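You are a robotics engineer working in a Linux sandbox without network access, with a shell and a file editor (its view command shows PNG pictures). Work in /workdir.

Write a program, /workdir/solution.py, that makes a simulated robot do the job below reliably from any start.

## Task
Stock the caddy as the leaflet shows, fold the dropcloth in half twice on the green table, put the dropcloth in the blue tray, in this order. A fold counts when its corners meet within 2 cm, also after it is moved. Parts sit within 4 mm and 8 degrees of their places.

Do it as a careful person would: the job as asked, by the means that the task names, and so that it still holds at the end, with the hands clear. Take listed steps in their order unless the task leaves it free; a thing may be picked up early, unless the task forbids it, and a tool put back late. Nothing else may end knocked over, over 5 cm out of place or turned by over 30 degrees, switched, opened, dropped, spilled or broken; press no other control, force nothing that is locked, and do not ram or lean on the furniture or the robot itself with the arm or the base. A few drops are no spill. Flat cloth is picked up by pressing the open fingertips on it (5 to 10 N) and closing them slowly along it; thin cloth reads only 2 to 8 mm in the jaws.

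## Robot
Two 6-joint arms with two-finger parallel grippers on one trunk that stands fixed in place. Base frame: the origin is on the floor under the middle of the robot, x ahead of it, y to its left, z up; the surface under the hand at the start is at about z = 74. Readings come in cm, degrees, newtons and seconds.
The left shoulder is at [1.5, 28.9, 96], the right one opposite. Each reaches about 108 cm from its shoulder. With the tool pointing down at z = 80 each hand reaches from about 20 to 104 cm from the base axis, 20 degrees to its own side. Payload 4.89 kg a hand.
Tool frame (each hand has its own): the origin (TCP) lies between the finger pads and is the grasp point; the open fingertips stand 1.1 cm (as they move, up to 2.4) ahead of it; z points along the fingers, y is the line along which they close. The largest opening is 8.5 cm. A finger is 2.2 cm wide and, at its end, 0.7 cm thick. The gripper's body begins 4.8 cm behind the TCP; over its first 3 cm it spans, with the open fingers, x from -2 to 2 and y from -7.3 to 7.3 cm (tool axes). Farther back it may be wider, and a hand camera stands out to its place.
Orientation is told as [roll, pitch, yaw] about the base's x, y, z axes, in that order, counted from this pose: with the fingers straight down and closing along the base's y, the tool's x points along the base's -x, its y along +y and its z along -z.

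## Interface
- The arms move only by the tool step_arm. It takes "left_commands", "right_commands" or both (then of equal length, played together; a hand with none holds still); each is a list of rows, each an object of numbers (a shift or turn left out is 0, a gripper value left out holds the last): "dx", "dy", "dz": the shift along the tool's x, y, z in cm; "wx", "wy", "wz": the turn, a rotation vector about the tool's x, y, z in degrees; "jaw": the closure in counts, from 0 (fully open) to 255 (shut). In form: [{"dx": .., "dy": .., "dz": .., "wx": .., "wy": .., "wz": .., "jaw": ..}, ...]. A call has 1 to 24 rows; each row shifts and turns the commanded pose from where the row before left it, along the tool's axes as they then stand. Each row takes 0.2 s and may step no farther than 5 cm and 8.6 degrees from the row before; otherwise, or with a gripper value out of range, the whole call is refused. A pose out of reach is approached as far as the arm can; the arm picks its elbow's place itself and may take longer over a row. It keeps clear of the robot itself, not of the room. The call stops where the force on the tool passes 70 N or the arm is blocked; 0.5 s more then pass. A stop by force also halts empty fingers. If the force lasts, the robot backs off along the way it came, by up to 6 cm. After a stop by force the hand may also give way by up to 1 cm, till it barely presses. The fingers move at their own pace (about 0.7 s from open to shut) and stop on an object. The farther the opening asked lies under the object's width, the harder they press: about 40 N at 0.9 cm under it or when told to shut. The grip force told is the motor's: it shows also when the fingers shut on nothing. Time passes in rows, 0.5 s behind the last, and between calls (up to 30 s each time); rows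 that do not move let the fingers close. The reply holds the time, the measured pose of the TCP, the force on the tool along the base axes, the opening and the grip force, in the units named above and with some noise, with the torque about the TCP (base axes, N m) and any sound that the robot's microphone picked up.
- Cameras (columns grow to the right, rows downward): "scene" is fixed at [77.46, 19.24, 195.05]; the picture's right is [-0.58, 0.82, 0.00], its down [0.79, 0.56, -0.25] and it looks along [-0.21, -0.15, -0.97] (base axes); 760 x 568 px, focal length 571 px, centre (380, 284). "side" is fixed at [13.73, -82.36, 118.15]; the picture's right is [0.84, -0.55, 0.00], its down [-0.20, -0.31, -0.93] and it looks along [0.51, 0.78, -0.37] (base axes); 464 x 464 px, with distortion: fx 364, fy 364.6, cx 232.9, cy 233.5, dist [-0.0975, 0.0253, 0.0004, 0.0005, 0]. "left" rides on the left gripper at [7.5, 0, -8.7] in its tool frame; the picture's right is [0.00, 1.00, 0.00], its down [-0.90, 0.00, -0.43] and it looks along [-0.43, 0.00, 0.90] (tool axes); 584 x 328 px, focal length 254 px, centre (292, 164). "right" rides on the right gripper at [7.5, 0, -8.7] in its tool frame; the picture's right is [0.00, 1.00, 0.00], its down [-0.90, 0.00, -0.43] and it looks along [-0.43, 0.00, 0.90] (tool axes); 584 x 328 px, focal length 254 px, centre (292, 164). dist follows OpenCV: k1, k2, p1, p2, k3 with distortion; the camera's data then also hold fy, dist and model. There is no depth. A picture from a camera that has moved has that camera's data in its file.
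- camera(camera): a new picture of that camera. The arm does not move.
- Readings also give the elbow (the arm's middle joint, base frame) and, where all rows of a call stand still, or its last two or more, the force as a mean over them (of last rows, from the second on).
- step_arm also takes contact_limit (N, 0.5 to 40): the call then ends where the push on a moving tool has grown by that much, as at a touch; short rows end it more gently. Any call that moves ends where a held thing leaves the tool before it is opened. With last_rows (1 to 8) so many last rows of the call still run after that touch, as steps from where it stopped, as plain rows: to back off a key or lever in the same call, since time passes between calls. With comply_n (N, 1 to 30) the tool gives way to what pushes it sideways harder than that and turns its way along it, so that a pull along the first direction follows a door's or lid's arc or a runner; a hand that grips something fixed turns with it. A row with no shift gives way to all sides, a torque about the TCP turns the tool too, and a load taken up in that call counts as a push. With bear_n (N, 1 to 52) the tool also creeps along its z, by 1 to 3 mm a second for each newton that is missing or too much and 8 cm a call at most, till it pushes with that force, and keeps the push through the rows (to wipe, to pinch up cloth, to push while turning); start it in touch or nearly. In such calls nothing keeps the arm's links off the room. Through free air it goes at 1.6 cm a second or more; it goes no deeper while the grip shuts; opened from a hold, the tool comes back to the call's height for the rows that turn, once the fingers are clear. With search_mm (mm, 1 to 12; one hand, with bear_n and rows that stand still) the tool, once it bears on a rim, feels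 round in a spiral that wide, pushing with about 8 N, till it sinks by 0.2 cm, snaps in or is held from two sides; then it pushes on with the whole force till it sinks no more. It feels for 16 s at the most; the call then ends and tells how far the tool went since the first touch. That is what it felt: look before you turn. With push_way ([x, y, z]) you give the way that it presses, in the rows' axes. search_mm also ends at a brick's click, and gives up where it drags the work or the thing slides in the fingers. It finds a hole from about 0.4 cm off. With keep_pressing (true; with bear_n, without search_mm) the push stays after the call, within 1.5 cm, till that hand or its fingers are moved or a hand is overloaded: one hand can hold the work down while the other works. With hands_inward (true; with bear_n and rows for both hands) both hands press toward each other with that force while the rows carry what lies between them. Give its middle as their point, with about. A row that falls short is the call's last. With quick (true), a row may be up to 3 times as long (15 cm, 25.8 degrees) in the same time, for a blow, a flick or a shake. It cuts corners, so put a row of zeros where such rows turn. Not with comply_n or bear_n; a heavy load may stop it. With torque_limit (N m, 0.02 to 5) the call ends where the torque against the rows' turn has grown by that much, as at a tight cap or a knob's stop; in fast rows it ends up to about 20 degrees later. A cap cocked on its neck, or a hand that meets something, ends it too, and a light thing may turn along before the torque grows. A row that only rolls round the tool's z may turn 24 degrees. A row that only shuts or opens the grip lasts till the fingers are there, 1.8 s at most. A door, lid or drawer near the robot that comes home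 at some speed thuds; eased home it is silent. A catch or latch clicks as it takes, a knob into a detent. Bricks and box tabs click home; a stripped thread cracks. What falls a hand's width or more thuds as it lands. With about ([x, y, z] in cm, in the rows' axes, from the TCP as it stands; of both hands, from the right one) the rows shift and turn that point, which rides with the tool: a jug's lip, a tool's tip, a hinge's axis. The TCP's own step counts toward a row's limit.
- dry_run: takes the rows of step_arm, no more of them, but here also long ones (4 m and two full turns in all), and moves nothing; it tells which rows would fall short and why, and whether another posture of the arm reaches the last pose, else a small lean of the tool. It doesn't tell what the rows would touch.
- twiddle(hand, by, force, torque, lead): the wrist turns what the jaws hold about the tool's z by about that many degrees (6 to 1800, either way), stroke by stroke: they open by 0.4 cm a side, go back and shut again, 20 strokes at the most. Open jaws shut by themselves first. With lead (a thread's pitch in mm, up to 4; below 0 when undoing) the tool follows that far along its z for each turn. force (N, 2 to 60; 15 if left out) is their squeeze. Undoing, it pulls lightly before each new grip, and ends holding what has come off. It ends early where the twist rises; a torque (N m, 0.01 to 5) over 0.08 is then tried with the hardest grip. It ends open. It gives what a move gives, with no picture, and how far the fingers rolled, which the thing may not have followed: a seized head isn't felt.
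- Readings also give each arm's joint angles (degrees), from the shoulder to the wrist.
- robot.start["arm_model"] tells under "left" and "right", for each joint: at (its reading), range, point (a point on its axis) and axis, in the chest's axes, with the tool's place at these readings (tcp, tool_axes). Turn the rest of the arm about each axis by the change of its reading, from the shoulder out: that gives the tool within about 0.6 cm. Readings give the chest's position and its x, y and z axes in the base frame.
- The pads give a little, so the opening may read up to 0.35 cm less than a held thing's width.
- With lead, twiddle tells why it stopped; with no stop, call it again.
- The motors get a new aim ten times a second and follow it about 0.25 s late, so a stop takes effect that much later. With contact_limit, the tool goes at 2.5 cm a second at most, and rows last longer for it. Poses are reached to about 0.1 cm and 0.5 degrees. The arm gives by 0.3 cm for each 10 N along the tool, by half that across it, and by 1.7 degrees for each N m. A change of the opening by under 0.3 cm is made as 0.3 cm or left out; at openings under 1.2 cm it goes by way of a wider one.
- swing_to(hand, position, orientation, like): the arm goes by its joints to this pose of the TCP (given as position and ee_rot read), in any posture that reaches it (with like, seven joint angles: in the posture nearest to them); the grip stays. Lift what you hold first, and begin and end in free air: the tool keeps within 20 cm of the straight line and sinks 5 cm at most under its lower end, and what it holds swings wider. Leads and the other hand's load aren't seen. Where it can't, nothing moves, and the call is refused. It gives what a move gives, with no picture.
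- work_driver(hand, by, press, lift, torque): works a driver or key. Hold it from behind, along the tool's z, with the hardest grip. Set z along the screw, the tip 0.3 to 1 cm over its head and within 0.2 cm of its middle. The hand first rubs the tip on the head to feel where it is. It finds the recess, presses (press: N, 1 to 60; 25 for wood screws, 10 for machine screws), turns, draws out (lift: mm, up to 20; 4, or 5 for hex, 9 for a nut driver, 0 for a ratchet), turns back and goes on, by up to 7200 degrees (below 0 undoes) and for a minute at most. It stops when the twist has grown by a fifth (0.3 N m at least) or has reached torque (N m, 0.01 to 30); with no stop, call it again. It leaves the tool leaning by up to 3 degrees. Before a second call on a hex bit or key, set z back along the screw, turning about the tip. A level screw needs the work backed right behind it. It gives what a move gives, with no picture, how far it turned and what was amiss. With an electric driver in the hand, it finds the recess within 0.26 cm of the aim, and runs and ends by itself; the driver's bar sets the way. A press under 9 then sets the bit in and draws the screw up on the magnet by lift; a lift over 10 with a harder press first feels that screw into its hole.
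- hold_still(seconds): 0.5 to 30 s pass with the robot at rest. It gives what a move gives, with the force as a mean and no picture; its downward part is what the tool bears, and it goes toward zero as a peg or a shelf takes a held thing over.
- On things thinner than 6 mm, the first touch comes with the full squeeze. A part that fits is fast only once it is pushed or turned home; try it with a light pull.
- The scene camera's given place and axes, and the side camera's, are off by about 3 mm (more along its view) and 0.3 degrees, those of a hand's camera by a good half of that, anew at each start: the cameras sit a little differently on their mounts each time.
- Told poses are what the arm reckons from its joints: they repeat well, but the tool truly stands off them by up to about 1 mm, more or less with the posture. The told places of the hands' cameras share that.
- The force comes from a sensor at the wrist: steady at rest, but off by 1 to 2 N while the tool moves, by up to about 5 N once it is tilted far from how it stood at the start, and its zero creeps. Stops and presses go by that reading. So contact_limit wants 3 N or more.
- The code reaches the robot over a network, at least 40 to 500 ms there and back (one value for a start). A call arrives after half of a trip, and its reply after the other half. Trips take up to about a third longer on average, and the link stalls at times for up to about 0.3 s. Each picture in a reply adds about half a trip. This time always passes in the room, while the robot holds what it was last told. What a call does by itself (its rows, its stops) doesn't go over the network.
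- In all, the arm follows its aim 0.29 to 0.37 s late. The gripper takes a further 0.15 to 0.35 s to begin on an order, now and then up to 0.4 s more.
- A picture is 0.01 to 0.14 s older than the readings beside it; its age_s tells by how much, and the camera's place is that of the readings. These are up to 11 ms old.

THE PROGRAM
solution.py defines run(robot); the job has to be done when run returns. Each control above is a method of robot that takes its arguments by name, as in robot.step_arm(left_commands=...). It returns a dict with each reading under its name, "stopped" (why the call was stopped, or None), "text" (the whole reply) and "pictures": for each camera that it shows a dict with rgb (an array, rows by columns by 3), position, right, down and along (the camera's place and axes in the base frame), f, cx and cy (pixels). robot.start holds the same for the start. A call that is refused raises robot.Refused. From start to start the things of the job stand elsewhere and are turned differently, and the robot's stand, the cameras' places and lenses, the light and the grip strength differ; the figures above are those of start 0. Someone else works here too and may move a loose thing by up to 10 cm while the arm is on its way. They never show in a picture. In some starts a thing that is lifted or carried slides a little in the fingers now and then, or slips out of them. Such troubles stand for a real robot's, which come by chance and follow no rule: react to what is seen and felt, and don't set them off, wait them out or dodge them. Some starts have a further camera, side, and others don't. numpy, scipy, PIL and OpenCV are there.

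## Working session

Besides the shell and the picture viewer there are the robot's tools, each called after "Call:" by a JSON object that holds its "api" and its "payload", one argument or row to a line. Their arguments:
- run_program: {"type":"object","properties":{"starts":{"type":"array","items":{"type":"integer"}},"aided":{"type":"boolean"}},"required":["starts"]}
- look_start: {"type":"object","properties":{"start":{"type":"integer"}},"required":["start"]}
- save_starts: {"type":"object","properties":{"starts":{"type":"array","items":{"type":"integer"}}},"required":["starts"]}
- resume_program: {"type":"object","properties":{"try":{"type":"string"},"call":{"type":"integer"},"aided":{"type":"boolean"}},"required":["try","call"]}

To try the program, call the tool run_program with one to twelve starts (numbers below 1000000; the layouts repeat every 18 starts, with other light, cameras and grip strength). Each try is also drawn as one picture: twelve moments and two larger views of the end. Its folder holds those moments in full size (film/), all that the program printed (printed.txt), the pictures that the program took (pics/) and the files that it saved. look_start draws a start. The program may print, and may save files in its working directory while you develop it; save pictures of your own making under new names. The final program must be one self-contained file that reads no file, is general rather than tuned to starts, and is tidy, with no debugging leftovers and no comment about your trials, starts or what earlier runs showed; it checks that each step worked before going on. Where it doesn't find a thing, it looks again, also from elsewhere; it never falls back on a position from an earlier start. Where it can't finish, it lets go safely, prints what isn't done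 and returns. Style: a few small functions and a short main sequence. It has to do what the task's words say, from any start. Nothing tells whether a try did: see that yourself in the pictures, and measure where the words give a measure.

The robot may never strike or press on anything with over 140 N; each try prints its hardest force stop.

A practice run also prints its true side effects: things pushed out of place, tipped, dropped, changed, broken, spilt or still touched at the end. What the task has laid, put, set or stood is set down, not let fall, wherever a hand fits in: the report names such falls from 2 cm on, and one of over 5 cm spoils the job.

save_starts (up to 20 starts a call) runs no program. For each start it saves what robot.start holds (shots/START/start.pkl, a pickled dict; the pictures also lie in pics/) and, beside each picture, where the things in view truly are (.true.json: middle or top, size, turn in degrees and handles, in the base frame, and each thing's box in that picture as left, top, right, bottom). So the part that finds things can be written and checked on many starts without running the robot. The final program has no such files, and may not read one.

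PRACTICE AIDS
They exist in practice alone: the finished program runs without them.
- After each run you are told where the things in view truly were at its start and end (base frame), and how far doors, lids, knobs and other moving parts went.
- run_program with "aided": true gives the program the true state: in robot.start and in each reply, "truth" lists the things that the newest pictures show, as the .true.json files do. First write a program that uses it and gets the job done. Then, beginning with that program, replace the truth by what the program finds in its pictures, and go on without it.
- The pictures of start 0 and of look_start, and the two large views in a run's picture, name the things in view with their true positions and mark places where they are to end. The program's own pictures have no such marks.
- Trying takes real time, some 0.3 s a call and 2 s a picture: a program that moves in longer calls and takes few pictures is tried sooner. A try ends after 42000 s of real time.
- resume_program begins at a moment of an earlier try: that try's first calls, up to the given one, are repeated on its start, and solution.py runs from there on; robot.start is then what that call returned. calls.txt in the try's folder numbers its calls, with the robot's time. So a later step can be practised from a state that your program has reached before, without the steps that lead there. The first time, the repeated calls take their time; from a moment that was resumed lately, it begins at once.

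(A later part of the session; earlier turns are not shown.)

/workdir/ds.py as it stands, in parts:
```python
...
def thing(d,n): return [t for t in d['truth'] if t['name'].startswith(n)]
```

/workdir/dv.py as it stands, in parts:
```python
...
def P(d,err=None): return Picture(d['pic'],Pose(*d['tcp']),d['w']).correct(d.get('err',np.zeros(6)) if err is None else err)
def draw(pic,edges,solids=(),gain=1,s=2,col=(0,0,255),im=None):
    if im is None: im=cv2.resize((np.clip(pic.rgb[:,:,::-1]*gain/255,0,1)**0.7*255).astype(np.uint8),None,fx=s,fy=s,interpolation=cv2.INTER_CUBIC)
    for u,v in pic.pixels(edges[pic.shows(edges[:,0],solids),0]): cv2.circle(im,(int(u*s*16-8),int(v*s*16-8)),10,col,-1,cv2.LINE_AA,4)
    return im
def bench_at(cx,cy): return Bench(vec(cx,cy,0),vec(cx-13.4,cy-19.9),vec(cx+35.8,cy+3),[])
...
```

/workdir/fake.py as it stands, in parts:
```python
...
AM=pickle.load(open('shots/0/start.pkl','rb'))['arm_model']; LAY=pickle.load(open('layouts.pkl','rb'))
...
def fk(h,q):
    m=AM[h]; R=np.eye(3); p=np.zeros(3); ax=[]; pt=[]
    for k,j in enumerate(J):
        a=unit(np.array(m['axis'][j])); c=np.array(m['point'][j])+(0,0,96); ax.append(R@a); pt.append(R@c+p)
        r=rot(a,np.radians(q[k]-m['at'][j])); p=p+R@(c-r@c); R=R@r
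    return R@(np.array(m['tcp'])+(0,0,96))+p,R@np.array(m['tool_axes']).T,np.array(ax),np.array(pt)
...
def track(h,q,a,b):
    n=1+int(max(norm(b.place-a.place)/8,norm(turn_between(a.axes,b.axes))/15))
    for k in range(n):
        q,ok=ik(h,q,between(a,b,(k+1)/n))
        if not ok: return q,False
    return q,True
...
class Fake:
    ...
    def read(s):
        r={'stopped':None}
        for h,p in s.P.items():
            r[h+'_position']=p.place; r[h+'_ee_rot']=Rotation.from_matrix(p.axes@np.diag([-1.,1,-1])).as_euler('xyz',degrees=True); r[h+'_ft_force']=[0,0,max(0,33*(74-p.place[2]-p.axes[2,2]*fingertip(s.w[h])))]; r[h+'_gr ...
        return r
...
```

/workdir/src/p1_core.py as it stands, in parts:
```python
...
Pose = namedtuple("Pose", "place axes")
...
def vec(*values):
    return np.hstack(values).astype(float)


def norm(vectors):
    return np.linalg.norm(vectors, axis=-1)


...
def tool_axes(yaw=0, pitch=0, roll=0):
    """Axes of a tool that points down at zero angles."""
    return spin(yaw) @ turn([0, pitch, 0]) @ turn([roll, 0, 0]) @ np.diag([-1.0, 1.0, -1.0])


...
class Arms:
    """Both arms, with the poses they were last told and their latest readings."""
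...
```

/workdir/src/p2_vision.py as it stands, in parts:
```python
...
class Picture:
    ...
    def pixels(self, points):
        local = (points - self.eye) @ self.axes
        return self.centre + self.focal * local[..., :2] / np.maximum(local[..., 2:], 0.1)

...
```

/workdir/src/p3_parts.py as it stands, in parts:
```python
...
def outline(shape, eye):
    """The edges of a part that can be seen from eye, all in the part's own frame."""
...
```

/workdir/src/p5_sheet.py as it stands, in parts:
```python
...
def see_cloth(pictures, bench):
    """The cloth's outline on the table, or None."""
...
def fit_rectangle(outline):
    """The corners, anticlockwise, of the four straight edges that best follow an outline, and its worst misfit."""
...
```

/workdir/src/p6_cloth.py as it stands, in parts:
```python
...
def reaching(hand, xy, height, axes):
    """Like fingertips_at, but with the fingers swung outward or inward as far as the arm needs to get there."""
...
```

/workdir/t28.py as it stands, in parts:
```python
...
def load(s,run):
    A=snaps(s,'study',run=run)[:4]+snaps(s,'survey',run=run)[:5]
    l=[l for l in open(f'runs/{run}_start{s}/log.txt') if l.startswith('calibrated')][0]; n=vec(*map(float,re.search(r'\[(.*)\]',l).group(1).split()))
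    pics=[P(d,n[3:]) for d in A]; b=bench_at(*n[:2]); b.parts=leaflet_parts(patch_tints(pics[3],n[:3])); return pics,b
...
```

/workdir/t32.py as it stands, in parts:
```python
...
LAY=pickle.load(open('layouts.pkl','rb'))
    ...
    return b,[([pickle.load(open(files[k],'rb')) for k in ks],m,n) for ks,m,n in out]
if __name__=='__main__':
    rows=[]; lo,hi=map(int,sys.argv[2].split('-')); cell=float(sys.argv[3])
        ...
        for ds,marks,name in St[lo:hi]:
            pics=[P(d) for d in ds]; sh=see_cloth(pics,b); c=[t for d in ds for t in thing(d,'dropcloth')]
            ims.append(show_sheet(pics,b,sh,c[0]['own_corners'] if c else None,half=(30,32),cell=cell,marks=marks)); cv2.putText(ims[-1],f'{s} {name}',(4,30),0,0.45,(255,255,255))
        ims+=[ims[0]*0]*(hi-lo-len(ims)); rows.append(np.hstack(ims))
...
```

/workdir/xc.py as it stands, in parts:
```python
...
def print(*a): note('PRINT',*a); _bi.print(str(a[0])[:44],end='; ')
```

View /workdir/v/a.png

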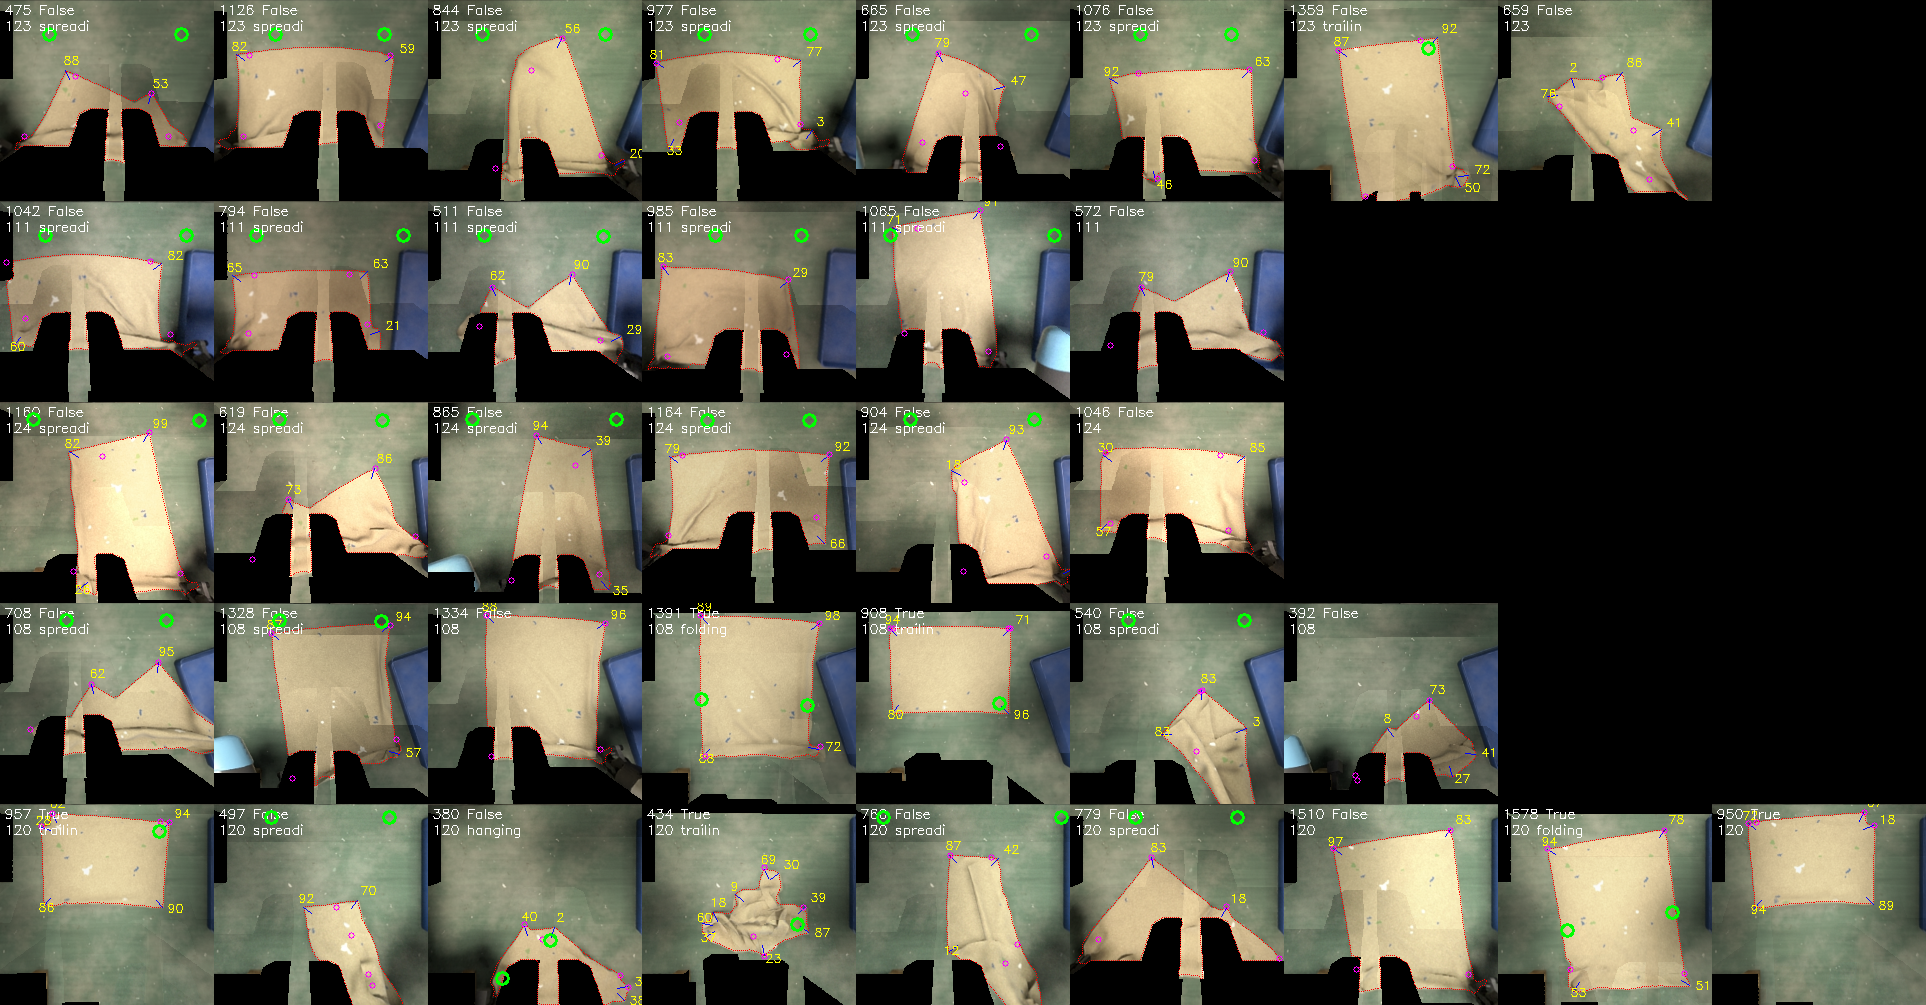

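```bash
cd /workdir && grep -hE -A4 "^FOLD 2|^IN TRAY" runs/026_start117/log.txt runs/025*/log.txt runs/023*/log.txt runs/024*/log.txt | grep -vE "^  [>s]|PLAN|STATE" | cut -c1-200; ls runs/025*/ runs/023*/ | head -40; cat > t57.py <<'EOF'
exec(open('fake.py').read())
R=Fake(); arms=Arms(R)
for h,xy in ((LEFT,(36,25)),(LEFT,(44,40)),(LEFT,(40,5)),(LEFT,(75,35)),(LEFT,(85,10)),(LEFT,(22,20)),(RIGHT,(36,-25)),(RIGHT,(40,0)),(RIGHT,(75,-15)),(RIGHT,(35,30)),(RIGHT,(80,10))):
    q=np.array(AM[h]['at'])[J]; P0=Pose(*fk(h,q)[:2]); N=reaching(h,vec(*xy),20,tool_axes(0)); q,ok=track(h,q,P0,N); N2=reaching(h,vec(*xy),20,tool_axes(20)); q2,ok=track(h,q,N,N2)
    print(h,xy,q.round(),q2[-1].round())
EOF
python3 t57.py
```

```text
FOLD 2 [17.96 18.15] [25.98 25.95] 0.31
CLOTH state ((42.40 -19.80 74.10) (41.50 -19.40 74.10) (41.40 -19.40 74.30) (41.60 -19.40 75.20)) 0.26 75.60 sides [0.98 0.22 0.92 1.42] diag [1.1 1.1]
--
IN TRAY (454.06 -2.00 ([[41.3  49.2 ]
 [44.64 31.56]
 [69.78 36.78]
 [66.13 54.47]] 1.34))
CLOTH state ((69.60 37.30 74.50) (69.80 36.80 74.70) (69.80 36.90 74.80) (69.60 36.90 75.60)) 0.26 76.30 sides [0.57 0.14 0.82 1.17] diag [0.54 0.93]
runs/023_start95/:
calls.txt
film
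film.png
log.txt
pics
printed.txt
snap001_peek.pkl
snap002_peek.pkl
snap003_experiment.pkl
snap004_experiment.pkl
snap005_experiment.pkl
snap006_experiment.pkl
snap007_look_down.pkl
solution.py

runs/025_start95/:
calls.txt
film
film.png
log.txt
pics
printed.txt
snap001_peek.pkl
snap002_peek.pkl
snap003_experiment.pkl
snap004_experiment.pkl
snap005_experiment.pkl
snap006_experiment.pkl
snap007_look_down.pkl
solution.py
left (36, 25) [  7. -20. 133. 113.  90.   7.] 27.0
left (44, 40) [-18. -13. 129. 115.  90. -18.] 2.0
left (40, 5) [ 32.   5. 112. 117.  90.  32.] 52.0
left (75, 35) [ -5.  29.  79. 108.  90.  -5.] 15.0
left (85, 10) [13. 55. 34. 89. 90. 13.] 33.0
left (22, 20) [ 28. -29. 136. 102.  93.  28.] 48.0
right (36, -25) [  7. -20. 133. 113.  90.   7.] -13.0
right (40, 0) [ 37.  10. 106. 116.  90.  37.] 17.0
right (75, -15) [ 11.  36.  69. 104.  90.  11.] -9.0
right (35, 30) [ 58.  41.  60. 101.  90.  58.] 38.0
right (80, 10) [26. 58. 31. 98. 89. 26.] 6.0
```

```bash
cd /workdir && cat > t58.py <<'EOF'
exec(open('t32.py').read().split("if __name__")[0])
ims=[]
for run,s in (('026',117),('025',95),('023',95),('024',95)):
    f=sorted(glob.glob(f'runs/{run}_start{s}/snap*look_down*'))[-1]; d=pickle.load(open(f,'rb')); p=P(d); b=bench_at(*LAY[s%18][0][:2])
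    sh=see_cloth([p],b); c,m=fit_rectangle(sh.outline); T=np.array(thing(d,'dropcloth')[0]['own_corners'])
    print(run,norm(c-np.roll(c,1,0)),m,'err',norm(T[:,None]-T).max())
    im=draw(p,np.repeat((sh.outline@np.eye(2,3)+(0,0,74.2))[:,None],2,1),s=2)
    for u,v in p.pixels(T): cv2.circle(im,(int(u*2),int(v*2)),3,(255,0,255),1)
    u,v=p.pixels(vec(sh.middle,74))*2; ims.append(cv2.getRectSubPix(im,(480,420),(float(u),float(v))))
cv2.imwrite('v/a.png',np.hstack(ims))
EOF
python3 t58.py
```

```text
026 [25.4  17.96 25.59 18.  ] 1.3642313935577814 err 1.1704699910719567
025 [18.01 26.41 17.47 22.9 ] 1.2346789581009774 err 0.8306623862918064
023 [17.84 26.2  18.05 23.33] 0.6578864197651034 err 2.76586333718786
024 [17.42 18.73 20.86 24.06] 1.961278008137771 err 3.3030289129827475
```

View /workdir/v/a.png

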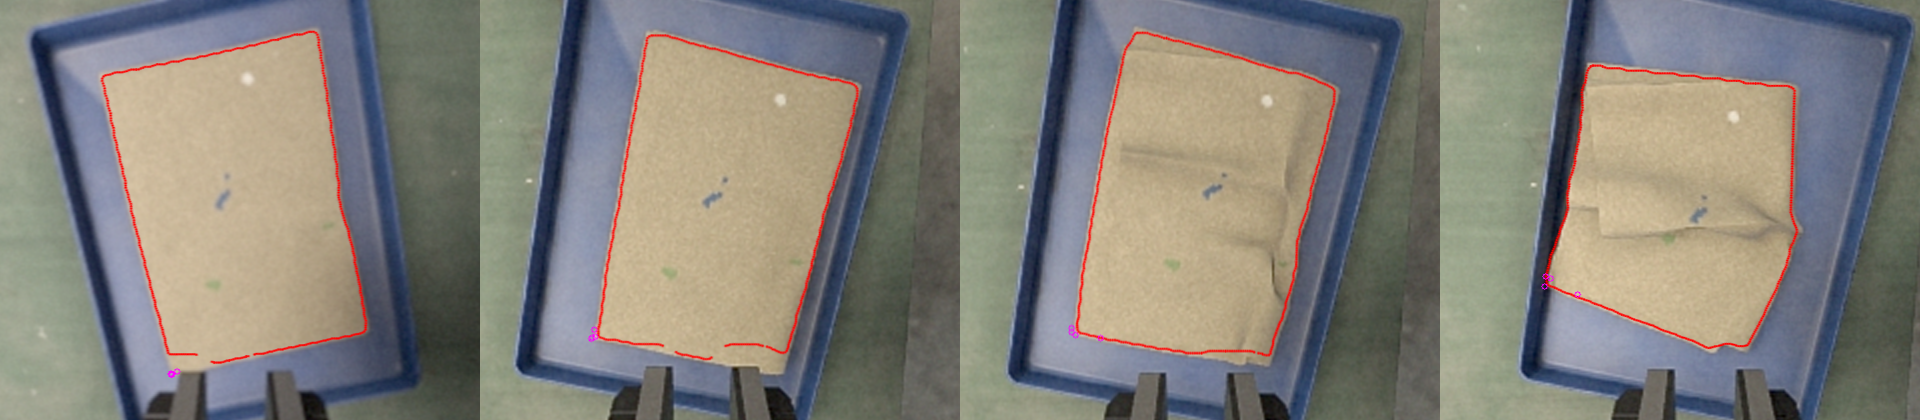

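```bash
cd /workdir; ls; wc -l src/*.py
```

```text
base.py
build.py
dev.py
ds.py
dv.py
err.pkl
fake.py
lay.py
lay2.py
layouts.pkl
mont.py
old_p6_v2.py
old_p6_v3.py
old_p6_v4.py
old_p6_v5.py
old_p6_v6.py
old_p6_v6b.py
old_x2_v6.py
pics
plan.py
runs
shots
solution.py
src
start0
t1.py
t10.py
t11.py
t12.py
t13.py
t14.py
t15.py
t16.py
t17.py
t18.py
t19.py
t2.py
t20.py
t21.py
t22.py
t23.py
t24.py
t25.py
t26.py
t27.py
t28.py
t29.py
t29b.py
t3.py
t30.py
t31.py
t32.py
t33.py
t34.py
t35.py
t36.py
t37.py
t38.py
t39.py
t4.py
t40.py
t41.py
t42.py
t43.py
t44.py
t45.py
t46.py
t47.py
t48.py
t49.py
t5.py
t50.py
t51.py
t52.py
t53.py
t54.py
t55.py
t56.py
t57.py
t58.py
t6.py
t7.py
t8.py
t9.py
v
vis.py
x1.py
x2.py
x3.py
x4.py
x5.py
xc.py
  272 src/p1_core.py
  151 src/p2_vision.py
  171 src/p3_parts.py
  357 src/p4_stock.py
  150 src/p5_sheet.py
  498 src/p6_cloth.py
    8 src/p9_main.py
 1607 total
```

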